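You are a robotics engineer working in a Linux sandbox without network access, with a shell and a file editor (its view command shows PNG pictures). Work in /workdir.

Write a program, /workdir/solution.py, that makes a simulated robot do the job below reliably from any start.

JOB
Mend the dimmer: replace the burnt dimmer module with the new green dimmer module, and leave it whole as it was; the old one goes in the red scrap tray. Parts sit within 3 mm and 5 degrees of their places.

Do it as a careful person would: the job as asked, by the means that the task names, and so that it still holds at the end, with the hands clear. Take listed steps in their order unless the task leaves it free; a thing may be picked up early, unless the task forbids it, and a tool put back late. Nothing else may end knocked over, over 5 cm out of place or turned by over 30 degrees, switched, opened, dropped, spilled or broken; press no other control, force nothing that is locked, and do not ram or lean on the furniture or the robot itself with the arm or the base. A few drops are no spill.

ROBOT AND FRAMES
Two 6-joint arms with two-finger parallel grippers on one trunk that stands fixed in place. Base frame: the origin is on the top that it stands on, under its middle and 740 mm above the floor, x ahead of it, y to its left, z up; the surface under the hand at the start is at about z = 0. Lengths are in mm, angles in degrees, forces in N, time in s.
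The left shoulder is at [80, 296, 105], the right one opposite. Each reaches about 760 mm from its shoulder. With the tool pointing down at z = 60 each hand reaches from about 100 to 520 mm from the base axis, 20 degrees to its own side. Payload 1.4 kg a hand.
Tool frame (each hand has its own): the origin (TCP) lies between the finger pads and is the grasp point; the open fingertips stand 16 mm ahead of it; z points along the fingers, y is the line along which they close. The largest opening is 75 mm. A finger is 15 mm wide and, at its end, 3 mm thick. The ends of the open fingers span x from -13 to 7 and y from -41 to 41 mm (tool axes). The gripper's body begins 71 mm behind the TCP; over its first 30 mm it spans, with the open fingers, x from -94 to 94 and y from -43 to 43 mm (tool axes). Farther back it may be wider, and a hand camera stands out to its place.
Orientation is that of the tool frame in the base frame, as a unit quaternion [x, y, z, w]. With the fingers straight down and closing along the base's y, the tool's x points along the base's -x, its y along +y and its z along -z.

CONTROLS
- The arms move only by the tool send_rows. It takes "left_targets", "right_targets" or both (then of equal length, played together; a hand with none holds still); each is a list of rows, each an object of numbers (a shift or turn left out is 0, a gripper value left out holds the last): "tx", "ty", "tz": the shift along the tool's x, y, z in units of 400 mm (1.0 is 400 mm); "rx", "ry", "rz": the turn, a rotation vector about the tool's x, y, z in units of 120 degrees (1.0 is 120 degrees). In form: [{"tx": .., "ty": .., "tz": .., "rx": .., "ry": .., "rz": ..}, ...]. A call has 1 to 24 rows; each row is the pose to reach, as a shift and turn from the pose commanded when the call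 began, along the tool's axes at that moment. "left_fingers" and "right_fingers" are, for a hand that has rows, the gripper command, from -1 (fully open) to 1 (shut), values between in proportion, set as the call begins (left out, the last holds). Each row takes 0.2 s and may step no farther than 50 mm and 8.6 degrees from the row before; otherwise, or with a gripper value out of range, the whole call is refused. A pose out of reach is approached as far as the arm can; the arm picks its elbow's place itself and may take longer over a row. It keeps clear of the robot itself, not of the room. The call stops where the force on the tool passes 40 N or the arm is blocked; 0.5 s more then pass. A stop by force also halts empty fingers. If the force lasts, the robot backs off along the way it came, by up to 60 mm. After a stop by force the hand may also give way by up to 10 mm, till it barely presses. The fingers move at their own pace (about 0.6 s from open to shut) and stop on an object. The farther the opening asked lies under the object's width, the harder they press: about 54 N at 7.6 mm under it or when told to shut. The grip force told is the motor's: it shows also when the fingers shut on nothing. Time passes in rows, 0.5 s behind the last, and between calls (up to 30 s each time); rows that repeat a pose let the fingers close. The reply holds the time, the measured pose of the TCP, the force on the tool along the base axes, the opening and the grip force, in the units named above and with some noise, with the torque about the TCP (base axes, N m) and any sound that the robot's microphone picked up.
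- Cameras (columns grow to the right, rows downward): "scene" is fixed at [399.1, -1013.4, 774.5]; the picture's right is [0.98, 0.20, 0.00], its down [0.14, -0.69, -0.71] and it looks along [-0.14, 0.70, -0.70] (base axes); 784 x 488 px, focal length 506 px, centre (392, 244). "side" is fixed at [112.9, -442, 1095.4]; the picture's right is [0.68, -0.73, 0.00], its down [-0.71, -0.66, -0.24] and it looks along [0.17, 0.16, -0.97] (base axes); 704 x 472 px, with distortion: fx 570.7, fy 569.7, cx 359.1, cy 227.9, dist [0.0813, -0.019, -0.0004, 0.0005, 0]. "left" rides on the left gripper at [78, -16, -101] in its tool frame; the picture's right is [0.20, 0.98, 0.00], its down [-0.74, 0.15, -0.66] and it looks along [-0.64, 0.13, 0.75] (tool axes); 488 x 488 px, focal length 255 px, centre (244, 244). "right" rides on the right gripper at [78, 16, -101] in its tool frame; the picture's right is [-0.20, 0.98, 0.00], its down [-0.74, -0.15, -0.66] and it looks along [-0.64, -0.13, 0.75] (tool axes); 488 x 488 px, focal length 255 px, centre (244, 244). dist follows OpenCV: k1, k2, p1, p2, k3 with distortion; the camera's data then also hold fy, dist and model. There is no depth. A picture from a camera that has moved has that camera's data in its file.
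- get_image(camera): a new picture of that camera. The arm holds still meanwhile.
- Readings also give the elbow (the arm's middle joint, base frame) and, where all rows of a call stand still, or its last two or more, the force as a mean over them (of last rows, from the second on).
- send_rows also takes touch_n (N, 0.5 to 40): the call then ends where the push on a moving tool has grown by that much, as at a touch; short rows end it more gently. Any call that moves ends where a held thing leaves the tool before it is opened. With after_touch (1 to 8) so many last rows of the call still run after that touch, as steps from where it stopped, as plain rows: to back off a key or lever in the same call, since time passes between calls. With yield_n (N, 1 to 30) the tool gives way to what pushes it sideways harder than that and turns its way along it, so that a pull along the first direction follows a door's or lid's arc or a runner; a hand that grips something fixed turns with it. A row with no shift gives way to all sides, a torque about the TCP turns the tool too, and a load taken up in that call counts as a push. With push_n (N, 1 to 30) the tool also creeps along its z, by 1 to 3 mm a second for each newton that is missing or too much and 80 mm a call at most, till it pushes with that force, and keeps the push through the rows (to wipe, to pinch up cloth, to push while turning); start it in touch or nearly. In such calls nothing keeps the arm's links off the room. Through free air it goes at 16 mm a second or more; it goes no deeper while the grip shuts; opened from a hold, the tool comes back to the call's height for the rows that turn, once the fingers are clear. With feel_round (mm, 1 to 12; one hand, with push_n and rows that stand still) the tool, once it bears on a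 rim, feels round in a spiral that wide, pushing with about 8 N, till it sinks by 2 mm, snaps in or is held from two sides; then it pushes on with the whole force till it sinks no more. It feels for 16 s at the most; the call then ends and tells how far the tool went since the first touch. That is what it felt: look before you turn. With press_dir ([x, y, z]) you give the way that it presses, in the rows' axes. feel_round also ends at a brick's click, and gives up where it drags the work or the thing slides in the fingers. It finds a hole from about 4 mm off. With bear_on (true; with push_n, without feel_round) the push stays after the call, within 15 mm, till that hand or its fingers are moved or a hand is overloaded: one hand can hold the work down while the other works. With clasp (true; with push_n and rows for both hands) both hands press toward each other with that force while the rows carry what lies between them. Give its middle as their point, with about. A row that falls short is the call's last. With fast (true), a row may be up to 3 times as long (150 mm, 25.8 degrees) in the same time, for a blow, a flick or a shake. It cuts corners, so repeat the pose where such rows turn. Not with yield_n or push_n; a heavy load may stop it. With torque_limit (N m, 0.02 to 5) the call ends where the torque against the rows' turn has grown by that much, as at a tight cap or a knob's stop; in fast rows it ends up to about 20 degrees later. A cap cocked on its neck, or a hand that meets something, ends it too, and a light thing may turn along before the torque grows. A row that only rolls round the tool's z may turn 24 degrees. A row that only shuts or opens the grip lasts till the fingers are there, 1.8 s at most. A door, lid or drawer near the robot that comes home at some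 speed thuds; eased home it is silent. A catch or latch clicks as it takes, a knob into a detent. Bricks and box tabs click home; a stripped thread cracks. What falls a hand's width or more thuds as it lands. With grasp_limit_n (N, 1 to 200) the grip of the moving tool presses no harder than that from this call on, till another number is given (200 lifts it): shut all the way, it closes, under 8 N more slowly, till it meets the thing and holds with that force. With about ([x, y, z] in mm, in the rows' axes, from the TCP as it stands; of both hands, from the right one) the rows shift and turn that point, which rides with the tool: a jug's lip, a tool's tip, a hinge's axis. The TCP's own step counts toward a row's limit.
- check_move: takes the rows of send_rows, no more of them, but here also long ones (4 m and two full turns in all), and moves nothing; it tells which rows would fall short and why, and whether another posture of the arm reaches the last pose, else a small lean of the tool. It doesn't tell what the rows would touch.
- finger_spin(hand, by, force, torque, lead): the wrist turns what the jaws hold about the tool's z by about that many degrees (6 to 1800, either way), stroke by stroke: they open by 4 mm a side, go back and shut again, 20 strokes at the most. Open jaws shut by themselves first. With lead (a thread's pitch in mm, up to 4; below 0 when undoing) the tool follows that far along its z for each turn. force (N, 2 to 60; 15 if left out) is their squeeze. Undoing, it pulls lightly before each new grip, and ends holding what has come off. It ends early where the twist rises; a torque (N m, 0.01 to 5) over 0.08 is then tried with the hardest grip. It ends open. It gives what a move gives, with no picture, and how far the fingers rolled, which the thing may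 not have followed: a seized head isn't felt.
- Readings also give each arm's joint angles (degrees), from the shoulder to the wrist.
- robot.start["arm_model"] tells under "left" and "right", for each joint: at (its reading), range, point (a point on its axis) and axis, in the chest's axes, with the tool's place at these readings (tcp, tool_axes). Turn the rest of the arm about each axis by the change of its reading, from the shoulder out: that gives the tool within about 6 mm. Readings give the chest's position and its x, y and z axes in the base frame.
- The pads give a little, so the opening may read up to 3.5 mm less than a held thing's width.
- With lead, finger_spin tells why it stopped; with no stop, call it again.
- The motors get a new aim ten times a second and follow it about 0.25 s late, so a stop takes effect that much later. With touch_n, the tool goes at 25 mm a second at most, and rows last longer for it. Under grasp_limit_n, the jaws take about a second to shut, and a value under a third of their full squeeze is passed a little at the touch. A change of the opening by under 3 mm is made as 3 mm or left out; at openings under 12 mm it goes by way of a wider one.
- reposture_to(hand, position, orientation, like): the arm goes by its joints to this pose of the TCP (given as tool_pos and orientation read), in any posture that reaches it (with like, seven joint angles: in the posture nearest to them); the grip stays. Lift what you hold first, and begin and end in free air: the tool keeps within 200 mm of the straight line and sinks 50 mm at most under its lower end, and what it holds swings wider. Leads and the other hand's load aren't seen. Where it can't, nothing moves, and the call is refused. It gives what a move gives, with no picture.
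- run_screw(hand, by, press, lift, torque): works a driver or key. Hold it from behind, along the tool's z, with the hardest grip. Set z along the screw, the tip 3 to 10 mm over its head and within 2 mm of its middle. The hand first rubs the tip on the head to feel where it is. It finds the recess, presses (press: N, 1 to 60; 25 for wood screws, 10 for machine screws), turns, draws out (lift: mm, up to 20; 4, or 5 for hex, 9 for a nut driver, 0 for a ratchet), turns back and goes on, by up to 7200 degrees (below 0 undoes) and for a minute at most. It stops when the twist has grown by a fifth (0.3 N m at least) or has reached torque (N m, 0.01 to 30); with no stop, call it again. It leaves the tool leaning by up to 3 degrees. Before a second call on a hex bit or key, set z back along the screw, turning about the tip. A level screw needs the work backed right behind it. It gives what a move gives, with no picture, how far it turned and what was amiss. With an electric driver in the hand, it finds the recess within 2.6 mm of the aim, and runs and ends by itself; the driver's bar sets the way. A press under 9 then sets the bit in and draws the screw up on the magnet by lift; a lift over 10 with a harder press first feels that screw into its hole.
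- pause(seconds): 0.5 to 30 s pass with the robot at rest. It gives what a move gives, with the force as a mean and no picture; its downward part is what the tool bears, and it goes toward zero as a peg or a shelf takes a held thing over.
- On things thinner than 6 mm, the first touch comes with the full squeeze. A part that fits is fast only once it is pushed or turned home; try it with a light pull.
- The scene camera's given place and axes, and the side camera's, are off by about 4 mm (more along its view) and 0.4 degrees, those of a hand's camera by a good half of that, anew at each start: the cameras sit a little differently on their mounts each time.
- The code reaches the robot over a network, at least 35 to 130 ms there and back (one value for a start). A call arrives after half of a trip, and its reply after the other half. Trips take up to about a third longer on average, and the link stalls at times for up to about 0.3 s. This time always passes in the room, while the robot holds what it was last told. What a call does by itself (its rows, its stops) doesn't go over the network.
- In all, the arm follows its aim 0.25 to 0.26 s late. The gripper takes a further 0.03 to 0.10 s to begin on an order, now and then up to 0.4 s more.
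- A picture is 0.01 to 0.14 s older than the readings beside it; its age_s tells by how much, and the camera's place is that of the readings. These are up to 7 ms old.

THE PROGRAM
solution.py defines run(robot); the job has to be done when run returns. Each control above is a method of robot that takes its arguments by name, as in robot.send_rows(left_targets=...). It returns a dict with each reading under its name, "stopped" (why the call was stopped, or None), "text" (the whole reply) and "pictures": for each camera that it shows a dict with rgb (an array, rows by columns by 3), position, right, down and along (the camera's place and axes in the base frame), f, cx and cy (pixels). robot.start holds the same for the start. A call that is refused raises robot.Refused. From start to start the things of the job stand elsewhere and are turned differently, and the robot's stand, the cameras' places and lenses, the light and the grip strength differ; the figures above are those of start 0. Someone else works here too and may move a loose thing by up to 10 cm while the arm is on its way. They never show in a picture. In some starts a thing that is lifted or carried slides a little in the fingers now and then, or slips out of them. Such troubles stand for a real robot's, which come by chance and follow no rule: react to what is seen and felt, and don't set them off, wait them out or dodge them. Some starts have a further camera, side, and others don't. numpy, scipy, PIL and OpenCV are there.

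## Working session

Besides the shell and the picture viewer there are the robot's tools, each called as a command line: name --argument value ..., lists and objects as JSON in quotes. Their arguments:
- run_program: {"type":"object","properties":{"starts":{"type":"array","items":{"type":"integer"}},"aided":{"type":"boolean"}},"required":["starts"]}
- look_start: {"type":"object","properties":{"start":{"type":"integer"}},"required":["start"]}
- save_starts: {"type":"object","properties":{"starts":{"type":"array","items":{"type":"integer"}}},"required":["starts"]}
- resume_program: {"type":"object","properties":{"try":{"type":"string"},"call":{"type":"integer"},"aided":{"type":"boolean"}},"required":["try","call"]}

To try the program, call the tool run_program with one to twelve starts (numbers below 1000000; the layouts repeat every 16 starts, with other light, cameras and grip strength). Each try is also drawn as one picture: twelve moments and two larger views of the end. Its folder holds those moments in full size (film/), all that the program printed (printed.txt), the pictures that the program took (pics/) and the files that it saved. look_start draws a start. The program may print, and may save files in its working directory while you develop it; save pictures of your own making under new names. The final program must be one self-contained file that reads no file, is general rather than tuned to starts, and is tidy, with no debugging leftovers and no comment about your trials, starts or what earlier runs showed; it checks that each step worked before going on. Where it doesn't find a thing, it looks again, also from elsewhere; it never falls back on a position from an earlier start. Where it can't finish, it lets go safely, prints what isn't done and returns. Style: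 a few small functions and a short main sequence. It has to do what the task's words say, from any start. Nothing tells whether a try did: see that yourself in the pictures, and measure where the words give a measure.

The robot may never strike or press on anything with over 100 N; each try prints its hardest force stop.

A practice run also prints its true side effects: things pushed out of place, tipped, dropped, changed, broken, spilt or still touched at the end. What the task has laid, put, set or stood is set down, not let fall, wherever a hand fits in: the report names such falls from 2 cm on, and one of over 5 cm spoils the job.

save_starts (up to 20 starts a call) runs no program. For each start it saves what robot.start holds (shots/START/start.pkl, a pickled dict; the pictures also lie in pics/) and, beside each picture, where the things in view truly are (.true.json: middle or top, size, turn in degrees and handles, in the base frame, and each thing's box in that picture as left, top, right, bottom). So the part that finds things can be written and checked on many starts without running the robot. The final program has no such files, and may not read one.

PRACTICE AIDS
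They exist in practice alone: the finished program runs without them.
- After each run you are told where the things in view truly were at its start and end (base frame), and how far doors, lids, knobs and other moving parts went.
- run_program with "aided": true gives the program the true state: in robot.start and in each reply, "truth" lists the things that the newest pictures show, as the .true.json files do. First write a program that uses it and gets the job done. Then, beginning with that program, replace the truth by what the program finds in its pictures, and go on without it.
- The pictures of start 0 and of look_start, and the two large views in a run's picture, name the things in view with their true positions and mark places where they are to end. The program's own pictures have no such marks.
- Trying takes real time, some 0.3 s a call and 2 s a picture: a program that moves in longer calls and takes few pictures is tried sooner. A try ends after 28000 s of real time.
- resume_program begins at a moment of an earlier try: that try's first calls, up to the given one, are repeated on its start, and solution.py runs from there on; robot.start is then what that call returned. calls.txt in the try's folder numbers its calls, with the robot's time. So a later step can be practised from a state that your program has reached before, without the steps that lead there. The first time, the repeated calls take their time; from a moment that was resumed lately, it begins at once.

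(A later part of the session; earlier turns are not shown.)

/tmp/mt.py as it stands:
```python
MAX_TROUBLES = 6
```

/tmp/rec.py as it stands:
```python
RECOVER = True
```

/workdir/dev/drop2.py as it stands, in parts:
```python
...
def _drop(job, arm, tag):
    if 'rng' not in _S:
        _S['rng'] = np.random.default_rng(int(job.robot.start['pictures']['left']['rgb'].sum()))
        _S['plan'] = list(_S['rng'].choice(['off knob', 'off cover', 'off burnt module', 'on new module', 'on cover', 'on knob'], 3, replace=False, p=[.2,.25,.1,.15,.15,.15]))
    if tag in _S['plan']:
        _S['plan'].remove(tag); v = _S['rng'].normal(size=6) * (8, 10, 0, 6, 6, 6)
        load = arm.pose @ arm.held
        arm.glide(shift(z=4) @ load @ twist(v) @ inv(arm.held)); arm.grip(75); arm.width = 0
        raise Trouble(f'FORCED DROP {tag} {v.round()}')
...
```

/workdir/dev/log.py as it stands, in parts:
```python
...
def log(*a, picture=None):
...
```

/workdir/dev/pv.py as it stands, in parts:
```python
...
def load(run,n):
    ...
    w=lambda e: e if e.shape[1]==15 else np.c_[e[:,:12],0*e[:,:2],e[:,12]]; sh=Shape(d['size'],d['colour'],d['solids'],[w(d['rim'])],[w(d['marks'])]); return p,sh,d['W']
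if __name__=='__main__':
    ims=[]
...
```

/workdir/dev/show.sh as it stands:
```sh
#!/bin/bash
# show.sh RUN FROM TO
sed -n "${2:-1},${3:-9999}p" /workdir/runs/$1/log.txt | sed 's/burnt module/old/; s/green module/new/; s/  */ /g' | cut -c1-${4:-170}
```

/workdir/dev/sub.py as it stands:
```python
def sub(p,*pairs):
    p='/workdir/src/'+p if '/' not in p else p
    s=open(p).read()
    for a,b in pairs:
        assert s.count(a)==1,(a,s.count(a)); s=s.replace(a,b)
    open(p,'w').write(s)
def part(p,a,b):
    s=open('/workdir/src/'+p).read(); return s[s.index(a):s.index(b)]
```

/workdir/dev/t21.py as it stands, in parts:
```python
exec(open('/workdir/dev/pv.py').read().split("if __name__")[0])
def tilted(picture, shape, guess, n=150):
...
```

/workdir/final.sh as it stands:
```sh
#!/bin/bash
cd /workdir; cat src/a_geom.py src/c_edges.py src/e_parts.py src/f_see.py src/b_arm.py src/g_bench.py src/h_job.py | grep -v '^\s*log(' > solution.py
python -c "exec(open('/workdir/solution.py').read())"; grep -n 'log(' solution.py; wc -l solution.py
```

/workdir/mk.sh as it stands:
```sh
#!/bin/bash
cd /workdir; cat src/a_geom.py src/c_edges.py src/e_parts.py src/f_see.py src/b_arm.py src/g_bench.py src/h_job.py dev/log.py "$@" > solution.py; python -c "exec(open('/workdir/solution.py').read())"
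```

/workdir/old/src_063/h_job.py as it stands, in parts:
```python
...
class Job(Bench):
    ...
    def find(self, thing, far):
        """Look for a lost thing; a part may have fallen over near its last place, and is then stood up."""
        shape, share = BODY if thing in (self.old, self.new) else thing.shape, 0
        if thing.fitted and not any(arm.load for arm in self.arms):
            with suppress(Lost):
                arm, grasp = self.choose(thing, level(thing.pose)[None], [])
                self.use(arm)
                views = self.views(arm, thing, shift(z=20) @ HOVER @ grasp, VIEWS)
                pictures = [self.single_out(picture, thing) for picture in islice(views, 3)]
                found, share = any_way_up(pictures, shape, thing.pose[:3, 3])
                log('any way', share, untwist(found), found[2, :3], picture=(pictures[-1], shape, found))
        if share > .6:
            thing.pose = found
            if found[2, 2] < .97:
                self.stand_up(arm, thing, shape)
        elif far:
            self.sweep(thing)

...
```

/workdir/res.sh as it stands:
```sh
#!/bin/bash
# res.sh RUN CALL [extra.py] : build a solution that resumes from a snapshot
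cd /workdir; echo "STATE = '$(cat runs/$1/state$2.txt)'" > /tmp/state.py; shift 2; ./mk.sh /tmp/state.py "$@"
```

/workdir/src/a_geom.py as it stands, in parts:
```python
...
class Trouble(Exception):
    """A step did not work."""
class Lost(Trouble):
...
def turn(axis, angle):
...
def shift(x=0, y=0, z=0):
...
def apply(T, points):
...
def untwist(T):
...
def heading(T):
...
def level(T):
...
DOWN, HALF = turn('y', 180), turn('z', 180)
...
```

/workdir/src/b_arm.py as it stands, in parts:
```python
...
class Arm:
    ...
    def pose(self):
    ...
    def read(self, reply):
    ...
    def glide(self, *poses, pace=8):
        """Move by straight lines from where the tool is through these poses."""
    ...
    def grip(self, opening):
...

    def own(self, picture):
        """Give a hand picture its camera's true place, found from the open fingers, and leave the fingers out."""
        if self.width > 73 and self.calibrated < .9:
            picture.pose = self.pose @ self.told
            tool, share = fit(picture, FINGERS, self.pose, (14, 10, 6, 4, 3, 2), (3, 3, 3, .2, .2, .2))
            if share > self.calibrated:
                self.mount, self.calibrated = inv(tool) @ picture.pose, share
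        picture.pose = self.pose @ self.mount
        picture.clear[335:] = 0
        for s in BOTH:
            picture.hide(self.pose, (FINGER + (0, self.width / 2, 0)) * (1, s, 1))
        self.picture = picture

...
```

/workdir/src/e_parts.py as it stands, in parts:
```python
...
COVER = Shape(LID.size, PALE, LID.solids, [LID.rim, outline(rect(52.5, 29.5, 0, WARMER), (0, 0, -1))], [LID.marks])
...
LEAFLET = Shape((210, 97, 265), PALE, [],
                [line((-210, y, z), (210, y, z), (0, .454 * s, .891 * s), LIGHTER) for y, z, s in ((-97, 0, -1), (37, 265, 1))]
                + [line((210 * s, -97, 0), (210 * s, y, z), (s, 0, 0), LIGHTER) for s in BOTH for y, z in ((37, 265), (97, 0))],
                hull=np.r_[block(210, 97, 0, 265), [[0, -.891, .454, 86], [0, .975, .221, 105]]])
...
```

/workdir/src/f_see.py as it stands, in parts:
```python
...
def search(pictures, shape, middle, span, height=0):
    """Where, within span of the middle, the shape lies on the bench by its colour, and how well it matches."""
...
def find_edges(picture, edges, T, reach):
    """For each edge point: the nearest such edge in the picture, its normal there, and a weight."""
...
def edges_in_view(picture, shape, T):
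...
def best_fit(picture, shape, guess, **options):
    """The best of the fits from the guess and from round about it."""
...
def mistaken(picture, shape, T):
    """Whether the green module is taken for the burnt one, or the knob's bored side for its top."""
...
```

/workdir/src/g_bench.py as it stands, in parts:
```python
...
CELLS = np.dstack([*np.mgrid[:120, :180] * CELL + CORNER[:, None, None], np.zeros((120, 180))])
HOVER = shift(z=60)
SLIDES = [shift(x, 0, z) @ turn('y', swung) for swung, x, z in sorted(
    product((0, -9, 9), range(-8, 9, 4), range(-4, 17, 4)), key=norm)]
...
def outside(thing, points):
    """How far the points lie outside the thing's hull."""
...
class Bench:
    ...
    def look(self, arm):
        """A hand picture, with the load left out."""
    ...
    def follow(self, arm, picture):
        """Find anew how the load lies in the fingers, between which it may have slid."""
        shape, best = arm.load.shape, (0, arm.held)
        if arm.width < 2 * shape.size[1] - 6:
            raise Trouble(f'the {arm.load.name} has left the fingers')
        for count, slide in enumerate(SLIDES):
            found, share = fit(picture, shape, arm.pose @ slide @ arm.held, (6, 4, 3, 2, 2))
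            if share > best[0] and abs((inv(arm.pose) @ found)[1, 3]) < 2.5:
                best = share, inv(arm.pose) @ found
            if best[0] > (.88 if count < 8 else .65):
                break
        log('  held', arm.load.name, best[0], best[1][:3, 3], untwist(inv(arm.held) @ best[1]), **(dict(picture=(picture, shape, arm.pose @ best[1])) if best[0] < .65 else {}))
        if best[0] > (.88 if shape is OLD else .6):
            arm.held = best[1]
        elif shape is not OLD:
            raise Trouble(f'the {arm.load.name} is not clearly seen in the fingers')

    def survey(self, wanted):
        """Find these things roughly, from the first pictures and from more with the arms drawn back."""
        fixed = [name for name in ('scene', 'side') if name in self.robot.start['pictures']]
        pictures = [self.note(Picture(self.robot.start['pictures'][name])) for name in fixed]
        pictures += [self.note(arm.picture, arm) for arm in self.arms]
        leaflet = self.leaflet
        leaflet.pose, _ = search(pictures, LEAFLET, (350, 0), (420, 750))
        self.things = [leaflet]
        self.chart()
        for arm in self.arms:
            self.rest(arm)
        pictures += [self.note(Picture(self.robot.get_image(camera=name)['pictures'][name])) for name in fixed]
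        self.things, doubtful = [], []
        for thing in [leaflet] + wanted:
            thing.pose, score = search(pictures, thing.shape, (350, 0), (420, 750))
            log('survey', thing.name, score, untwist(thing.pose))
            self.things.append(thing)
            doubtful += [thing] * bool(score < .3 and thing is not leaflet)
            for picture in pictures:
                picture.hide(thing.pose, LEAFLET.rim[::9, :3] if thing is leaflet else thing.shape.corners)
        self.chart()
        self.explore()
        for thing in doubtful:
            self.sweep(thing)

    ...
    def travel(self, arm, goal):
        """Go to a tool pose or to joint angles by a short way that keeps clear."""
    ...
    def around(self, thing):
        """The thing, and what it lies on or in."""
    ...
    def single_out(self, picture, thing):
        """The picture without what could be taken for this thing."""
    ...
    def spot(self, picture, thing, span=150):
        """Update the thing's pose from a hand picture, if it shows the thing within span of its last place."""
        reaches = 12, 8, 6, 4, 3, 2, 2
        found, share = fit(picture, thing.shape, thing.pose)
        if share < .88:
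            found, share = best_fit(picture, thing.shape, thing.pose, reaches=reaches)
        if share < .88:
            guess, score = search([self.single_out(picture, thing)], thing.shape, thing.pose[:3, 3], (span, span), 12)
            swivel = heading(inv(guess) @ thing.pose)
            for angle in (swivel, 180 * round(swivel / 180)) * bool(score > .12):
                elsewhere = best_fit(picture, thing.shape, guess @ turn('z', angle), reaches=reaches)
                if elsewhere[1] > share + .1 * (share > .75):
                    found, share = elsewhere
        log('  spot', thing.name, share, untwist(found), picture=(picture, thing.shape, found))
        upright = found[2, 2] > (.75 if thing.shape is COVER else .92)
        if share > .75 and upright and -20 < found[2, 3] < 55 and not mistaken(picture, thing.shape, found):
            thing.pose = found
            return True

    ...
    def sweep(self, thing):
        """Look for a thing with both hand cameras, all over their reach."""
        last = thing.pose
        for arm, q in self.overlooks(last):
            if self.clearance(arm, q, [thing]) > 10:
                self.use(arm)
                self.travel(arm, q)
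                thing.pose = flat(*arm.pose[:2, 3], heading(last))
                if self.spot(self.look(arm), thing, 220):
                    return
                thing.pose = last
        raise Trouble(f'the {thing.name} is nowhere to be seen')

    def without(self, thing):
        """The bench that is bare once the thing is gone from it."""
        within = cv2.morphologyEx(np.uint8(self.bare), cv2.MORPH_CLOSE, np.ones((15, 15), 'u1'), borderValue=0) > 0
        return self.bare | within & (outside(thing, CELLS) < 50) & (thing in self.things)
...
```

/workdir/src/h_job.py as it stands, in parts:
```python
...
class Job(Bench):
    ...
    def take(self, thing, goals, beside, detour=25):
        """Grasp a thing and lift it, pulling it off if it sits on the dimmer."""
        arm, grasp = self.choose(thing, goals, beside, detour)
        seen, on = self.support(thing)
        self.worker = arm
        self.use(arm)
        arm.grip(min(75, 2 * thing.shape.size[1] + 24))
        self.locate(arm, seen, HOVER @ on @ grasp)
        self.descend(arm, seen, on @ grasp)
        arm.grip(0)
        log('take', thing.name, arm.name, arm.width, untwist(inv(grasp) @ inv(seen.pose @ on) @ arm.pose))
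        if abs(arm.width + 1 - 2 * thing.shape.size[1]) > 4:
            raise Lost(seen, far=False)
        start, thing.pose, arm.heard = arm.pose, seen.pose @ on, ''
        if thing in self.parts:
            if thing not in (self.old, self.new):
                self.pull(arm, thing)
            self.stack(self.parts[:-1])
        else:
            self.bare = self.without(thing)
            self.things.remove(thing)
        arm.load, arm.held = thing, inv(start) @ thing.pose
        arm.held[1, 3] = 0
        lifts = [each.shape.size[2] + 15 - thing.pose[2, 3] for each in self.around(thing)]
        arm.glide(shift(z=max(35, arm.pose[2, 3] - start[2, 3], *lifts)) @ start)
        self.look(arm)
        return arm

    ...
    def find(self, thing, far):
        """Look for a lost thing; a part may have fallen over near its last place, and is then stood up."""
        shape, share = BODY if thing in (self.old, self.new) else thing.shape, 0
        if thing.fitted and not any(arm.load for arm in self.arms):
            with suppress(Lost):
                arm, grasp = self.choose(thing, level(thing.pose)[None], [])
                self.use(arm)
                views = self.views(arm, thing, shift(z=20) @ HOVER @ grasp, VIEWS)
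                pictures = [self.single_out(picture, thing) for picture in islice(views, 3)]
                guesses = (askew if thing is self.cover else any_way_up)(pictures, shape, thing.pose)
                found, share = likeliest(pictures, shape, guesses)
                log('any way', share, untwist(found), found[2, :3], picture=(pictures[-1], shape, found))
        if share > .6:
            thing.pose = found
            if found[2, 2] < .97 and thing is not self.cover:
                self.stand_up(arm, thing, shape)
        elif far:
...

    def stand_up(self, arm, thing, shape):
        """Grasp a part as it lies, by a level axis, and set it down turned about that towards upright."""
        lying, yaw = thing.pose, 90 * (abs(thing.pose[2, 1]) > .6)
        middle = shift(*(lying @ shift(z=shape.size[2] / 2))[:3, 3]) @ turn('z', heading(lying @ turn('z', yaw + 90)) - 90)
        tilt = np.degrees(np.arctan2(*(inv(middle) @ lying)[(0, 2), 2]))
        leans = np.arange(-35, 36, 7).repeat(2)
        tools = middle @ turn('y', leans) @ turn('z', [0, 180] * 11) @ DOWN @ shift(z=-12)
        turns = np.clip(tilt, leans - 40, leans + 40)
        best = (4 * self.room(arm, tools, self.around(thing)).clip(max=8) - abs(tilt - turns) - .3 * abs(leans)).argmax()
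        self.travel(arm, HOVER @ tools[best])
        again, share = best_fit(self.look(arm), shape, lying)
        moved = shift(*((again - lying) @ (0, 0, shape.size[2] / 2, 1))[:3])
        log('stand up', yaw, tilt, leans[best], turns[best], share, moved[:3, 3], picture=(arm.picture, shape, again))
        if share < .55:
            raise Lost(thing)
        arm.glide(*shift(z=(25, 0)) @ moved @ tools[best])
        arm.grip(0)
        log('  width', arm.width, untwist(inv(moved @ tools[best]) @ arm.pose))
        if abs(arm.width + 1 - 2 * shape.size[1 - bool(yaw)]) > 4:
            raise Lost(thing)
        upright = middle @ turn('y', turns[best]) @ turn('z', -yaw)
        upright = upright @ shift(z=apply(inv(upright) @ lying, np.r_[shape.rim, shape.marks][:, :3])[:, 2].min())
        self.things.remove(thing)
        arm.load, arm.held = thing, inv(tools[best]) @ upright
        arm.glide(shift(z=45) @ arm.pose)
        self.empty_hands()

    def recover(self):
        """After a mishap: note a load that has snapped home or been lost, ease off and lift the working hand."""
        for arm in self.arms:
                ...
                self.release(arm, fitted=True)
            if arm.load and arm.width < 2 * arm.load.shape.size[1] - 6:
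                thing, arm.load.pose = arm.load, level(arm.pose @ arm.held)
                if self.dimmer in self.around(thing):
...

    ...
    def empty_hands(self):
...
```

```bash
cd /workdir; python - <<'E'
exec(open('dev/sub.py').read())
sub('b_arm.py',
('''    def own(self, picture):
''','''    def grips(self, width):
        return abs(self.width + 1 - width) < 5.5

    def own(self, picture):
'''))
sub('g_bench.py',
("        if arm.width < 2 * shape.size[1] - 6:\n","        if not arm.grips(2 * shape.size[1]):\n"),
("""        upright = found[2, 2] > (.75 if thing.shape is COVER else .92)
        if share > .75 and upright and -20 < found[2, 3] < 55 and not mistaken(picture, thing.shape, found):
""","""        likely = found[2, 2] > .92 and -20 < found[2, 3] < 55 and outside(self.leaflet, level(found)[None, :3, 3] + (0, 0, 10)) > 0
        if share > .75 and likely and not mistaken(picture, thing.shape, found):
"""),
("""        \"\"\"Look for a thing with both hand cameras, all over their reach.\"\"\"
        last = thing.pose
""","""        \"\"\"Look for a thing with both hand cameras all over their reach; failing that, note where its colour shows.\"\"\"
        last, pictures = thing.pose, []
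"""),
("""                thing.pose = last
        raise Trouble(f'the {thing.name} is nowhere to be seen')
""","""                thing.pose = last
                pictures.append(self.single_out(arm.picture, thing))
        thing.pose, _ = search(pictures, thing.shape, (350, 0), (420, 750))
        log('swept', untwist(thing.pose), _)
        raise Lost(thing, far=False)
"""))
old=part('h_job.py','    def stand_up','    def recover')
new='''    def stand_up(self, arm, thing, shape):
        """Grasp a part as it lies, by an axis that is about level, and set it down turned towards upright."""
        lying, yaw = thing.pose, 90 * (abs(thing.pose[2, 1]) > .6 and thing is not self.cover)
        middle = shift(*(lying @ shift(z=shape.size[2] / 2))[:3, 3]) @ turn('z', heading(lying @ turn('z', yaw + 90)) - 90)
        slope = np.degrees(np.arcsin(lying[2, 1])) * (thing is self.cover)
        tilt = np.degrees(np.arctan2(*(inv(middle @ turn('x', slope)) @ lying)[(0, 2), 2]))
        rolls, leans, ends = np.transpose(list(product(slope.clip((-32, -16, 0), (32, 16, 0)), range(-35, 36, 7), (0, 180))))
        tools = middle @ turn('x', rolls) @ turn('y', leans) @ turn('z', ends) @ DOWN @ shift(z=-12)
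        turns, room = np.clip(tilt, leans - 40, leans + 40), self.room(arm, tools, self.around(thing))
        best = (4 * room.clip(max=8) - abs(tilt - turns) - abs(slope - rolls) - .3 * abs(leans)).argmax()
        self.travel(arm, HOVER @ tools[best])
        again, share = best_fit(self.look(arm), shape, lying)
        moved = shift(*((again - lying) @ (0, 0, shape.size[2] / 2, 1))[:3])
        log('stand up', yaw, slope, rolls[best], tilt, leans[best], turns[best], share, moved[:3, 3], picture=(arm.picture, shape, again))
        if share < .55:
            raise Lost(thing)
        arm.glide(*moved @ turn('z', 0) @ tools[best] @ shift(z=(-30, 0)))
        arm.grip(0)
        log('  width', arm.width, untwist(inv(moved @ tools[best]) @ arm.pose))
        if not arm.grips(2 * shape.size[1 - bool(yaw)]):
            raise Lost(thing)
        upright = middle @ turn('x', rolls[best]) @ turn('y', turns[best]) @ turn('z', -yaw)
        upright = upright @ shift(z=apply(inv(upright) @ lying, np.r_[shape.rim, shape.marks][:, :3])[:, 2].min())
        self.things.remove(thing)
        arm.load, arm.held = thing, inv(tools[best]) @ upright
        arm.glide(shift(z=45) @ arm.pose)
        self.empty_hands()

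'''.replace("turn('z', 0) @ ","")
sub('h_job.py',(old,new),
("            if found[2, 2] < .97 and thing is not self.cover:\n","            if found[2, 2] < .97:\n"),
("        if abs(arm.width + 1 - 2 * thing.shape.size[1]) > 4:\n","        if not arm.grips(2 * thing.shape.size[1]):\n"),
("            if arm.load and arm.width < 2 * arm.load.shape.size[1] - 6:\n","            if arm.load and not arm.grips(2 * arm.load.shape.size[1]):\n"))
E
grep -h '^take \|  width' runs/06[2-7]*/log.txt | awk '{k=$1" "$2; for(i=1;i<=NF;i++) if ($i=="left"||$i=="right") w=$(i+1); if($1=="width"){k="su";w=$2}; if(!(k in mn)||w+0<mn[k])mn[k]=w+0; if(w+0>mx[k])mx[k]=w+0; n[k]++} END{for(k in n)print k,n[k],mn[k],mx[k]}'
```

```text
take knob 68 30.3 31.2
take new 54 37 37.5
take dimmer 65 58 58.5
take cover 77 57.7 58.6
su 5 0 62.7
take burnt 34 36.9 37.4
```

```bash
cd /workdir; python - <<'E'
exec(open('dev/sub.py').read())
sub('g_bench.py',
("""        thing.pose, _ = search(pictures, thing.shape, (350, 0), (420, 750))
        log('swept', untwist(thing.pose), _)
""","""        found, score = search(pictures, thing.shape, *BENCH_AREA)
        log('swept', untwist(found), score)
        if score > .3:
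            thing.pose = found
"""),
("search(pictures, LEAFLET, (350, 0), (420, 750))","search(pictures, LEAFLET, *BENCH_AREA)"),
("search(pictures, thing.shape, (350, 0), (420, 750))","search(pictures, thing.shape, *BENCH_AREA)"),
("HOVER = shift(z=60)\n","BENCH_AREA = (350, 0), (420, 750)    # middle and half size\nHOVER = shift(z=60)\n"))
E
sed -i 's/; arm.width = 0$//' dev/drop2.py; ls runs/067_start441/ runs/067_start444 runs/067_start446 runs/067_start448| grep state | tr '\n' ' '; ./res.sh 067_start441 42 /tmp/rec.py /tmp/mt.py
```

```text
state146.txt state165.txt state2.txt state245.txt state263.txt state342.txt state356.txt state42.txt state438.txt state458.txt state538.txt state552.txt state63.txt state8.txt state109.txt state139.txt state165.txt state178.txt state2.txt state216.txt state231.txt state249.txt state26.txt state272.txt state297.txt state319.txt state345.txt state369.txt state393.txt state415.txt state438.txt state68.txt state7.txt state83.txt state111.txt state154.txt state182.txt state2.txt state200.txt state216.txt state223.txt state230.txt state238.txt state246.txt state253.txt state261.txt state271.txt state278.txt state57.txt state6.txt state76.txt state112.txt state152.txt state173.txt state189.txt state2.txt state260.txt state263.txt state334.txt state337.txt state401.txt state406.txt state481.txt state485.txt state558.txt state562.txt state79.txt state8.txt state91.txt 
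```

resume_program --try "067_start441" --call 42 --aided true

```text
start 441: the program ran to its end; ended at 772 s after 309 calls; force stops 1, the hardest at 40 N; side effects: none; picture: runs/068_start441/film.png
truly, at the start (base frame, mm): dimmer base middle [207.0, -42.0, 6.0], turned -50.0 degrees; green dimmer module middle [289.0, -404.0, 20.0], turned -138.0 degrees; dimmer cover middle [207.0, -42.0, 21.0], turned -50.0 degrees; dimmer knob middle [207.0, -42.0, 43.0], turned -50.0 degrees; red scrap tray top [211.0, 200.0, 4.0], turned -125.0 degrees; scrap tray middle [211.0, 200.0, 15.0], turned -125.0 degrees; leaflet middle [495.0, -50.0, 133.0], turned -90.0 degrees; masking tape middle [648.0, 290.0, 13.0], turned -6.0 degrees; bench bin middle [668.0, 470.0, 30.0], turned -92.0 degrees; bench bin middle [668.0, -530.0, 30.0], turned -88.0 degrees
truly, at the end (base frame, mm): dimmer base middle [199.0, -35.0, 6.0], turned -50.0 degrees; green dimmer module middle [199.0, -35.0, 24.0], turned -51.0 degrees; dimmer cover middle [199.0, -35.0, 21.0], turned -50.0 degrees; dimmer knob middle [199.0, -35.0, 43.0], turned 86.0 degrees; burnt dimmer module middle [209.0, 200.0, 24.0], turned 53.0 degrees; red scrap tray top [211.0, 200.0, 4.0], turned -125.0 degrees; scrap tray middle [211.0, 200.0, 15.0], turned -125.0 degrees
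L23 take the knob off | trouble: the knob is not to be seen
L124 take the knob off | trouble: the knob does not lie as expected
calls 351 clock 771.7
```

```bash
cd /workdir; grep -E 'swept|any way|stand up|width' runs/068_start441/log.txt | cut -c1-150; ./res.sh 067_start444 231 /tmp/rec.py /tmp/mt.py
```

```text
any way 0.48 [238.8  -85.41   6.4   13.02  51.84 -65.42] [-0.72 -0.28  0.64] [p6]
swept [369.16 -57.17   0.     0.     0.   -31.32] 0.61 
any way 0.94 [ 353.44  -50.21   10.04    0.79 -101.17  100.52] [ 0.44 -0.89  0.1 ] [p32]
stand up 90 -0.0 -0.0 84.43 35.0 75.0 0.98 [ 6.5  -3.64  4.  ] [p33]
  width 30.4 [-0.09 -1.86 -1.14  0.65  0.14  0.07] 
```

resume_program --try "067_start444" --call 231 --aided true

```text
start 444: the program ran to its end; ended at 692 s after 111 calls; force stops 0; side effects: none; picture: runs/069_start444/film.png
truly, at the start (base frame, mm): dimmer base middle [313.0, -82.0, 6.0], turned -32.0 degrees; green dimmer module middle [258.0, -452.0, 20.0], turned -61.0 degrees; dimmer cover middle [313.0, -82.0, 21.0], turned -32.0 degrees; dimmer knob middle [313.0, -82.0, 43.0], turned -32.0 degrees; red scrap tray top [344.0, 306.0, 4.0], turned -51.0 degrees; scrap tray middle [344.0, 306.0, 15.0], turned -51.0 degrees; masking tape middle [698.0, 290.0, 13.0], turned -6.0 degrees; leaflet middle [591.0, -30.0, 133.0], turned -104.0 degrees; bench bin middle [718.0, 470.0, 30.0], turned -92.0 degrees; bench bin middle [718.0, -530.0, 30.0], turned -88.0 degrees
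truly, at the end (base frame, mm): dimmer base middle [308.0, -78.0, 6.0], turned -32.0 degrees; green dimmer module middle [308.0, -78.0, 24.0], turned 148.0 degrees; dimmer cover middle [308.0, -78.0, 21.0], turned -33.0 degrees; dimmer knob middle [308.0, -78.0, 43.0], turned -31.0 degrees; red scrap tray top [344.0, 306.0, 4.0], turned -51.0 degrees; scrap tray middle [344.0, 306.0, 15.0], turned -51.0 degrees
L32 fit the cover | trouble: the cover is not to be seen
calls 342 clock 691.9
```

```bash
cd /workdir; grep -E 'swept|any way|stand up|width' runs/069_start444/log.txt | cut -c1-150; ./res.sh 067_start446 182 /tmp/rec.py /tmp/mt.py
```

```text
any way 0.77 [ 298.13 -100.62   19.83   44.63  -13.81  -34.25] [-0.01  0.72  0.69] [p8]
stand up 0 45.97 32.0 0.96 0.0 0.96 0.75 [0.92 1.15 1.35] [p9]
  width 62.0 [-1.48 -1.3   2.31  0.32 -0.32  0.35] 
```

resume_program --try "067_start446" --call 182 --aided true

```text
start 446: the program ran to its end; ended at 839 s after 231 calls; force stops 0; side effects: none; picture: runs/070_start446/film.png
truly, at the start (base frame, mm): dimmer base middle [220.0, 228.0, 6.0], turned -112.0 degrees; green dimmer module middle [408.0, 60.0, 20.0], turned 39.0 degrees; dimmer cover middle [220.0, 228.0, 21.0], turned -112.0 degrees; dimmer knob middle [220.0, 228.0, 43.0], turned -112.0 degrees; red scrap tray top [258.0, 492.0, 4.0], turned -80.0 degrees; leaflet middle [629.0, 170.0, 133.0], turned -78.0 degrees; scrap tray middle [258.0, 492.0, 15.0], turned -80.0 degrees; bench bin middle [718.0, -330.0, 30.0], turned -88.0 degrees; masking tape middle [698.0, 490.0, 13.0], turned -6.0 degrees
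truly, at the end (base frame, mm): dimmer base middle [218.0, 234.0, 6.0], turned -112.0 degrees; green dimmer module middle [218.0, 234.0, 24.0], turned 68.0 degrees; dimmer cover middle [218.0, 234.0, 21.0], turned -112.0 degrees; dimmer knob middle [218.0, 234.0, 43.0], turned -175.0 degrees; burnt dimmer module middle [258.0, 494.0, 24.0], turned -50.0 degrees; red scrap tray top [258.0, 492.0, 4.0], turned -80.0 degrees; scrap tray middle [258.0, 492.0, 15.0], turned -80.0 degrees
L24 take the cover off | trouble: the cover is not to be seen
L88 fit the new module | trouble: the new module has moved
L103 fit the new module | trouble: the new module is not clearly seen in the fingers
L109 fit the new module | trouble: the new module is not clearly seen in the fingers
calls 413 clock 838.8
```

```bash
cd /workdir; dev/show.sh 070_start446 96 112 150 | grep -v 'true:'; python dev/pv.py 067_start447 85 86 45 48; python - <<'E'
import cv2; im=cv2.imread('/workdir/v/m.png'); cv2.imwrite('/workdir/v/m.png',cv2.resize(im,None,fx=.6,fy=.6,interpolation=cv2.INTER_AREA))
E
ls runs/067_start447 | grep state | tr '\n' ' '
```

```text
 learn right 0.18 [ 2.39 4.14 0.1 0.11 -0.14 0.69] [ 0.7 0.18 0. -0.53 -2.06 -1.78] 
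 offset 0.83 [ -1.69 0.53 50.77 0.19 145.03 0.37] [-0.1 0.1 0. ] [p16]
 miss [-1.51 -0.52 0.78 0.22 -0.04 -0.22] 
take new module right 37.1 [ 4.37 3. 2.24 -0.68 0.33 0.33] 
 held new module 0.56 [12.88 -0.45 16.64] [-3.41 -0.48 1.6 -0.25 0.8 0.43] [p17]
trouble: the new module is not clearly seen in the fingers
 at call 284
 travel right spread 20 least 19.94 ends 19.94 high 0.0 
 held new module 0.6 [12.28 -0.56 17.54] [-2.4 -0.58 1.19 -0.37 0.71 0.23] [p18]
trouble: the new module is not clearly seen in the fingers
 at call 288
park new module 10.87 -14.1 [180. 30. 0. 0. 0. 90.] 
state100.txt state169.txt state183.txt state192.txt state2.txt state213.txt state236.txt state265.txt state280.txt state305.txt state329.txt state336.txt state352.txt state370.txt state386.txt state404.txt state417.txt state6.txt state62.txt state75.txt 
```

View /workdir/v/m.png

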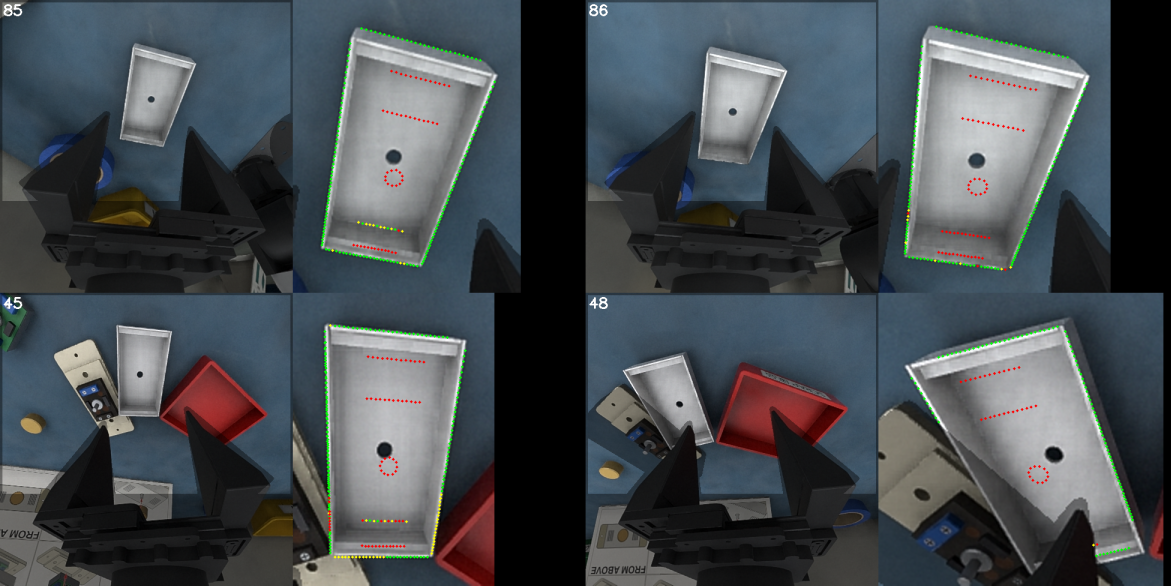

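```bash
cd /workdir; cat > dev/t22.py <<'E'
exec(open('/workdir/dev/pv.py').read().split("if __name__")[0])
import re
out=[]
for f in sorted(glob.glob('/workdir/runs/0[5-7][0-9]_*/log.txt')):
    run=f.split('/')[-2]
    if run<'055': continue
    for m in re.finditer(r'spot cover (\S+) .*\[p(\d+)\]',open(f).read()):
        if float(m[1])>.72:
            p,sh,W=load(run,m[2]); seen=edges_in_view(p,COVER,W); marks=seen[seen[:,2]==25]
            out.append((round(float(np.mean(find_edges(p,marks,W,1.5)[2]>0)),2) if len(marks)>1 else -1,len(marks),float(m[1]),run,m[2]))
out.sort(); print(len(out)); print(*out[:32],sep='\n')
E
python dev/t22.py
```

```text
173
(0.03, 40, 0.77, '067_start447', '48')
(0.04, 26, 0.73, '067_start447', '59')
(0.04, 55, 0.74, '067_start447', '105')
(0.05, 43, 0.77, '067_start447', '100')
(0.05, 57, 0.74, '067_start447', '94')
(0.16, 64, 0.75, '067_start447', '45')
(0.19, 64, 0.73, '067_start447', '97')
(0.19, 64, 0.76, '067_start447', '89')
(0.19, 64, 0.77, '067_start447', '85')
(0.2, 54, 0.76, '067_start447', '53')
(0.31, 39, 0.74, '067_start447', '28')
(0.32, 38, 0.74, '067_start447', '21')
(0.34, 64, 0.77, '067_start447', '69')
(0.38, 64, 0.76, '067_start447', '110')
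(0.41, 51, 0.73, '067_start447', '16')
(0.41, 64, 0.76, '067_start447', '106')
(0.41, 64, 0.77, '067_start447', '95')
(0.5, 26, 0.84, '067_start447', '67')
(0.53, 59, 0.73, '067_start449', '28')
(0.53, 60, 0.76, '067_start444', '110')
(0.57, 35, 0.73, '067_start444', '18')
(0.61, 23, 0.76, '067_start447', '61')
(0.64, 28, 0.79, '067_start449', '29')
(0.67, 64, 0.78, '067_start444', '115')
(0.74, 38, 0.91, '059_start409', '28')
(0.8, 44, 0.73, '067_start444', '65')
(0.81, 64, 0.74, '067_start444', '97')
(0.82, 45, 0.73, '067_start444', '92')
(0.83, 64, 0.76, '067_start444', '106')
(0.83, 64, 0.76, '067_start444', '79')
(0.83, 64, 0.77, '067_start444', '70')
(0.84, 44, 0.76, '067_start444', '83')
```

```bash
cd /workdir; ./mk.sh dev/drop2.py; cp -r src old/src_071
```

```text
(no output)
```

run_program --starts '[450,451,452,453,454,455,456,457]' --aided true

```text
start 450: the program ran to its end; ended at 1030 s after 545 calls; force stops 0; side effects: none; picture: runs/071_start450/film.png
truly, at the start (base frame, mm): dimmer base middle [284.0, 252.0, 6.0], turned -55.0 degrees; green dimmer module middle [100.0, 54.0, 20.0], turned 103.0 degrees; dimmer cover middle [284.0, 252.0, 21.0], turned -55.0 degrees; dimmer knob middle [284.0, 252.0, 43.0], turned -55.0 degrees; red scrap tray top [503.0, 394.0, 4.0], turned -135.0 degrees; scrap tray middle [503.0, 394.0, 15.0], turned -135.0 degrees; leaflet middle [551.0, -27.0, 133.0], turned -150.0 degrees; bench bin middle [274.0, -458.0, 30.0], turned -133.0 degrees
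truly, at the end (base frame, mm): dimmer base middle [279.0, 184.0, 6.0], turned -60.0 degrees; green dimmer module middle [279.0, 184.0, 24.0], turned 120.0 degrees; dimmer cover middle [279.0, 184.0, 21.0], turned -60.0 degrees; dimmer knob middle [251.0, -34.0, 9.0], turned 173.0 degrees; burnt dimmer module middle [498.0, 380.0, 24.0], turned 105.0 degrees; red scrap tray top [503.0, 394.0, 4.0], turned -135.0 degrees; leaflet middle [551.0, -27.0, 133.0], turned -150.0 degrees; scrap tray middle [503.0, 394.0, 15.0], turned -135.0 degrees; bench bin middle [274.0, -458.0, 30.0], turned -133.0 degrees
stopped early
L56 take the knob off | trouble: FORCED DROP off knob [-4. -4. -0. -0.  3. -6.]
L79 take the knob off | trouble: the knob has moved
L135 take the cover off | trouble: FORCED DROP off cover [-10.  -9.  -0.   0.  -4.   8.]
L164 take the cover off | trouble: the cover is not to be seen
L208 put the burnt module in the tray | trouble: FORCED DROP off burnt module [-16.   5.  -0.  -8.  -5.  -5.]
L241 fit the new module | trouble: the new module has moved
L333 fit the knob | trouble: the knob is not to be seen
L363 fit the knob | trouble: the knob is not to be seen
L399 fit the knob | trouble: the knob is not to be seen
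L440 fit the knob | trouble: the knob is not to be seen
L481 fit the knob | trouble: the knob is not to be seen
L522 fit the knob | trouble: the knob is not to be seen
L559 fit the knob | trouble: the knob is not to be seen
L572 fit the knob | trouble: the knob is not to be seen
calls 545 clock 1030.4

start 451: the program ran to its end; ended at 716 s after 364 calls; force stops 0; side effects: none; picture: runs/071_start451/film.png
truly, at the start (base frame, mm): dimmer base middle [238.0, -284.0, 6.0], turned -100.0 degrees; green dimmer module middle [374.0, -162.0, 20.0], turned -115.0 degrees; dimmer cover middle [238.0, -284.0, 21.0], turned -100.0 degrees; dimmer knob middle [238.0, -284.0, 43.0], turned -100.0 degrees; red scrap tray top [153.0, 42.0, 4.0], turned -13.0 degrees; masking tape middle [359.0, 345.0, 13.0], turned 39.0 degrees; leaflet middle [570.0, -40.0, 133.0], turned -41.0 degrees; bench bin middle [246.0, 486.0, 30.0], turned -47.0 degrees; scrap tray middle [153.0, 42.0, 15.0], turned -13.0 degrees
truly, at the end (base frame, mm): dimmer base middle [245.0, -283.0, 6.0], turned -103.0 degrees; green dimmer module middle [245.0, -283.0, 24.0], turned -102.0 degrees; dimmer cover middle [245.0, -283.0, 21.0], turned -102.0 degrees; dimmer knob middle [245.0, -283.0, 43.0], turned -158.0 degrees; burnt dimmer module middle [152.0, 43.0, 24.0], turned 168.0 degrees; red scrap tray top [153.0, 42.0, 4.0], turned -13.0 degrees; masking tape middle [359.0, 345.0, 13.0], turned 39.0 degrees; bench bin middle [246.0, 486.0, 30.0], turned -47.0 degrees; scrap tray middle [153.0, 42.0, 15.0], turned -13.0 degrees
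L60 take the knob off | trouble: FORCED DROP off knob [12.  1. -0.  4. 13.  5.]
L94 take the knob off | trouble: the knob does not lie as expected
L153 take the cover off | trouble: FORCED DROP off cover [ 2.  3. -0.  3.  1.  5.]
L183 put the burnt module in the tray | trouble: FORCED DROP off burnt module [-9. -7.  0. -0. -6. -7.]
L297 fit the cover | trouble: the cover did not snap home
calls 364 clock 716.4

start 452: the program ran to its end; ended at 653 s after 361 calls; force stops 0; side effects: none; picture: runs/071_start452/film.png
truly, at the start (base frame, mm): dimmer base middle [275.0, 187.0, 6.0], turned -143.0 degrees; green dimmer module middle [247.0, 48.0, 20.0], turned -112.0 degrees; dimmer cover middle [275.0, 187.0, 21.0], turned -143.0 degrees; dimmer knob middle [275.0, 187.0, 43.0], turned -143.0 degrees; red scrap tray top [697.0, 162.0, 4.0], turned -178.0 degrees; leaflet middle [539.0, -136.0, 133.0], turned -173.0 degrees; scrap tray middle [697.0, 162.0, 15.0], turned -178.0 degrees; masking tape middle [740.0, -348.0, 13.0], turned -96.0 degrees
truly, at the end (base frame, mm): dimmer base middle [269.0, 191.0, 6.0], turned -142.0 degrees; green dimmer module middle [269.0, 191.0, 24.0], turned 37.0 degrees; dimmer cover middle [269.0, 191.0, 21.0], turned -142.0 degrees; dimmer knob middle [269.0, 191.0, 43.0], turned 18.0 degrees; burnt dimmer module middle [694.0, 155.0, 24.0], turned 152.0 degrees; red scrap tray top [697.0, 162.0, 4.0], turned -178.0 degrees; leaflet middle [539.0, -136.0, 133.0], turned -173.0 degrees; bench bin middle [-80.0, -368.0, 30.0], turned -178.0 degrees
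L72 take the cover off | trouble: FORCED DROP off cover [ 14.  26.   0.  -2. -14.  -8.]
L104 take the cover off | trouble: the cover does not lie as expected
L176 fit the new module | trouble: the new module has moved
L225 fit the cover | trouble: FORCED DROP on cover [-2.  6.  0. -6. -8.  5.]
L282 fit the knob | trouble: FORCED DROP on knob [ -1. -10.  -0.   1.   0.   0.]
L310 fit the knob | trouble: the knob is not to be seen
calls 361 clock 653.2

start 453: the program ran to its end; ended at 1210 s after 537 calls; force stops 1, the hardest at 45 N; side effects: none; picture: runs/071_start453/film.png
truly, at the start (base frame, mm): dimmer base middle [264.0, -342.0, 6.0], turned -26.0 degrees; green dimmer module middle [351.0, -526.0, 20.0], turned -93.0 degrees; dimmer cover middle [264.0, -342.0, 21.0], turned -26.0 degrees; dimmer knob middle [264.0, -342.0, 43.0], turned -26.0 degrees; red scrap tray top [182.0, -141.0, 4.0], turned -46.0 degrees; leaflet middle [578.0, -161.0, 133.0], turned -82.0 degrees; scrap tray middle [182.0, -141.0, 15.0], turned -46.0 degrees; masking tape middle [698.0, 190.0, 13.0], turned -6.0 degrees; bench bin middle [718.0, 370.0, 30.0], turned -92.0 degrees
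truly, at the end (base frame, mm): dimmer base middle [271.0, 19.0, 6.0], turned -51.0 degrees; green dimmer module middle [449.0, 187.0, 29.0], turned -90.0 degrees; dimmer cover middle [268.0, 240.0, 13.0], turned -29.0 degrees; dimmer knob middle [361.0, 117.0, 9.0], turned -31.0 degrees; burnt dimmer module middle [167.0, -128.0, 24.0], turned 14.0 degrees; red scrap tray top [182.0, -141.0, 4.0], turned -46.0 degrees; scrap tray middle [182.0, -141.0, 15.0], turned -46.0 degrees
stopped early
L92 take the cover off | trouble: FORCED DROP off cover [15.  1.  0.  3. -4.  4.]
L115 take the cover off | trouble: the cover is not to be seen
L179 fit the new module | trouble: the new module has moved
L198 fit the new module | trouble: FORCED DROP on new module [-5. -6.  0. -4.  0.  5.]
L214 fit the new module | trouble: the new module does not lie as expected
L255 fit the new module | trouble: the new module is not to be seen
L360 fit the new module | trouble: the new module does not lie as expected
L363 fit the new module | trouble: the new module is not to be seen
L456 fit the new module | trouble: the new module does not lie as expected
L459 fit the new module | trouble: the new module is not to be seen
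L553 fit the new module | trouble: the new module does not lie as expected
L556 fit the new module | trouble: the new module is not to be seen
L650 fit the new module | trouble: the new module does not lie as expected
L653 fit the new module | trouble: the new module is not to be seen
calls 537 clock 1209.5

start 454: the program ran to its end; ended at 824 s after 401 calls; force stops 0; side effects: none; picture: runs/071_start454/film.png
truly, at the start (base frame, mm): dimmer base middle [229.0, -214.0, 6.0], turned -121.0 degrees; green dimmer module middle [314.0, -373.0, 20.0], turned -150.0 degrees; dimmer cover middle [229.0, -214.0, 21.0], turned -121.0 degrees; dimmer knob middle [229.0, -214.0, 43.0], turned -121.0 degrees; red scrap tray top [344.0, 290.0, 4.0], turned -102.0 degrees; scrap tray middle [344.0, 290.0, 15.0], turned -102.0 degrees; masking tape middle [698.0, 290.0, 13.0], turned -6.0 degrees; leaflet middle [600.0, -13.0, 133.0], turned -102.0 degrees; bench bin middle [718.0, 470.0, 30.0], turned -92.0 degrees; bench bin middle [718.0, -530.0, 30.0], turned -88.0 degrees
truly, at the end (base frame, mm): dimmer base middle [227.0, -208.0, 6.0], turned -120.0 degrees; green dimmer module middle [227.0, -208.0, 24.0], turned -120.0 degrees; dimmer cover middle [227.0, -208.0, 21.0], turned -120.0 degrees; dimmer knob middle [227.0, -208.0, 43.0], turned -176.0 degrees; burnt dimmer module middle [341.0, 280.0, 24.0], turned -102.0 degrees; red scrap tray top [344.0, 290.0, 4.0], turned -102.0 degrees; scrap tray middle [344.0, 290.0, 15.0], turned -102.0 degrees
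L41 take the knob off | trouble: FORCED DROP off knob [  2. -14.   0.   1.   3.  -9.]
L49 take the knob off | trouble: the knob has moved
L113 put the burnt module in the tray | trouble: FORCED DROP off burnt module [ -3.  12.   0.  -1. -18.  -1.]
L129 put the burnt module in the tray | trouble: the burnt module is not to be seen
L235 put the burnt module in the tray | trouble: the burnt module does not lie as expected
L300 fit the new module | trouble: FORCED DROP on new module [ 12.   8.   0. -12.  -6.  -3.]
L339 fit the cover | trouble: the cover has moved
calls 401 clock 823.7

start 455: the program ran to its end; ended at 612 s after 316 calls; force stops 0; side effects: none; picture: runs/071_start455/film.png
truly, at the start (base frame, mm): dimmer base middle [248.0, -112.0, 6.0], turned -104.0 degrees; green dimmer module middle [326.0, -431.0, 20.0], turned -6.0 degrees; dimmer cover middle [248.0, -112.0, 21.0], turned -104.0 degrees; dimmer knob middle [248.0, -112.0, 43.0], turned -104.0 degrees; red scrap tray top [267.0, 354.0, 4.0], turned -58.0 degrees; scrap tray middle [267.0, 354.0, 15.0], turned -58.0 degrees; leaflet middle [551.0, -57.0, 133.0], turned -108.0 degrees; masking tape middle [648.0, 340.0, 13.0], turned -6.0 degrees; bench bin middle [668.0, 520.0, 30.0], turned -92.0 degrees; bench bin middle [668.0, -480.0, 30.0], turned -88.0 degrees
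truly, at the end (base frame, mm): dimmer base middle [246.0, -103.0, 6.0], turned -103.0 degrees; green dimmer module middle [246.0, -103.0, 24.0], turned 77.0 degrees; dimmer cover middle [246.0, -103.0, 21.0], turned -103.0 degrees; dimmer knob middle [246.0, -103.0, 43.0], turned -105.0 degrees; burnt dimmer module middle [268.0, 352.0, 24.0], turned -59.0 degrees; red scrap tray top [267.0, 354.0, 4.0], turned -58.0 degrees; scrap tray middle [267.0, 354.0, 15.0], turned -58.0 degrees
L59 take the cover off | trouble: FORCED DROP off cover [13. -0.  0.  2. -3. -3.]
L123 fit the new module | trouble: FORCED DROP on new module [ 5. -6.  0.  3. -1.  3.]
L177 fit the cover | trouble: FORCED DROP on cover [ 26. -26.   0.  -4.   3.  -5.]
L205 fit the cover | trouble: the cover is not to be seen
L238 fit the cover | trouble: the right arm was stopped: stopped in row 9 (right hand): the held thing left the tool; the commanded pose is now the mea
calls 316 clock 611.8

start 456: the program ran to its end; ended at 288 s after 137 calls; force stops 0; side effects: dim burnt is still touched; dim cover is still touched; dim knob is still touched; picture: runs/071_start456/film.png
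truly, at the start (base frame, mm): dimmer base middle [337.0, -217.0, 6.0], turned -112.0 degrees; green dimmer module middle [398.0, -437.0, 20.0], turned 120.0 degrees; dimmer cover middle [337.0, -217.0, 21.0], turned -112.0 degrees; dimmer knob middle [337.0, -217.0, 43.0], turned -112.0 degrees; red scrap tray top [183.0, 23.0, 4.0], turned -32.0 degrees; masking tape middle [359.0, 274.0, 13.0], turned 39.0 degrees; bench bin middle [246.0, 416.0, 30.0], turned -47.0 degrees; leaflet middle [567.0, -46.0, 133.0], turned -48.0 degrees; scrap tray middle [183.0, 23.0, 15.0], turned -32.0 degrees
truly, at the end (base frame, mm): dimmer base middle [212.0, -295.0, 6.0], turned 112.0 degrees; green dimmer module middle [398.0, -437.0, 20.0], turned 120.0 degrees; dimmer cover middle [213.0, -295.0, 21.0], turned 112.0 degrees; dimmer knob middle [199.0, -306.0, 42.0], turned 112.0 degrees; burnt dimmer module middle [213.0, -294.0, 24.0], turned 112.0 degrees; red scrap tray top [183.0, 23.0, 4.0], turned -32.0 degrees; masking tape middle [359.0, 274.0, 13.0], turned 39.0 degrees; bench bin middle [246.0, 416.0, 30.0], turned -47.0 degrees; scrap tray middle [183.0, 23.0, 15.0], turned -32.0 degrees; leaflet middle [567.0, -46.0, 133.0], turned -48.0 degrees
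stopped early
L57 take the knob off | trouble: FORCED DROP off knob [-5. 24. -0. -2. -7.  1.]
L72 take the knob off | trouble: the knob is not clearly seen in the fingers
L77 take the knob off | trouble: something lies under the knob
L82 take the knob off | trouble: something lies under the knob
L87 take the knob off | trouble: something lies under the knob
L92 take the knob off | trouble: something lies under the knob
L97 take the knob off | trouble: something lies under the knob
L102 take the knob off | trouble: something lies under the knob
L107 take the knob off | trouble: something lies under the knob
L112 take the knob off | trouble: something lies under the knob
L117 take the knob off | trouble: something lies under the knob
L122 take the knob off | trouble: something lies under the knob
L125 take the knob off | not done: take the knob off, take the cover off, put the burnt module in the tray, fit the new module, fit the cover, fit the knob
L128 take the knob off | trouble: something lies under the knob
L133 take the knob off | trouble: something lies under the knob
calls 137 clock 288.3

start 457: the program ran to its end; ended at 228 s after 109 calls; force stops 0; side effects: none; picture: runs/071_start457/film.png
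truly, at the start (base frame, mm): dimmer base middle [207.0, -42.0, 6.0], turned -50.0 degrees; green dimmer module middle [289.0, -404.0, 20.0], turned -138.0 degrees; dimmer cover middle [207.0, -42.0, 21.0], turned -50.0 degrees; dimmer knob middle [207.0, -42.0, 43.0], turned -50.0 degrees; red scrap tray top [211.0, 200.0, 4.0], turned -125.0 degrees; scrap tray middle [211.0, 200.0, 15.0], turned -125.0 degrees; leaflet middle [495.0, -50.0, 133.0], turned -90.0 degrees; masking tape middle [648.0, 290.0, 13.0], turned -6.0 degrees; bench bin middle [668.0, 470.0, 30.0], turned -92.0 degrees; bench bin middle [668.0, -530.0, 30.0], turned -88.0 degrees
truly, at the end (base frame, mm): dimmer base middle [207.0, -42.0, 6.0], turned -50.0 degrees; green dimmer module middle [289.0, -404.0, 20.0], turned -138.0 degrees; dimmer cover middle [207.0, -42.0, 21.0], turned -50.0 degrees; dimmer knob middle [57.0, 52.0, 9.0], turned -97.0 degrees; burnt dimmer module middle [207.0, -42.0, 24.0], turned -50.0 degrees; red scrap tray top [211.0, 200.0, 4.0], turned -125.0 degrees; scrap tray middle [211.0, 200.0, 15.0], turned -125.0 degrees
L42 take the knob off | trouble: FORCED DROP off knob [ 7.  1.  0.  7.  7. -4.]
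L65 take the knob off | trouble: the knob is not to be seen
L86 take the knob off | trouble: the knob is not to be seen
L93 take the knob off | trouble: the knob is not to be seen
L99 take the knob off | trouble: the knob is not to be seen
L105 take the knob off | trouble: the knob is not to be seen
L111 take the knob off | trouble: the knob is not to be seen
L117 take the knob off | trouble: the knob is not to be seen
L123 take the knob off | trouble: the knob is not to be seen
L129 take the knob off | trouble: the knob is not to be seen
L135 take the knob off | trouble: the knob is not to be seen
L141 take the knob off | trouble: the knob is not to be seen
L144 take the knob off | not done: take the knob off, take the cover off, put the burnt module in the tray, fit the new module, fit the cover, fit the knob
calls 109 clock 228.4
```

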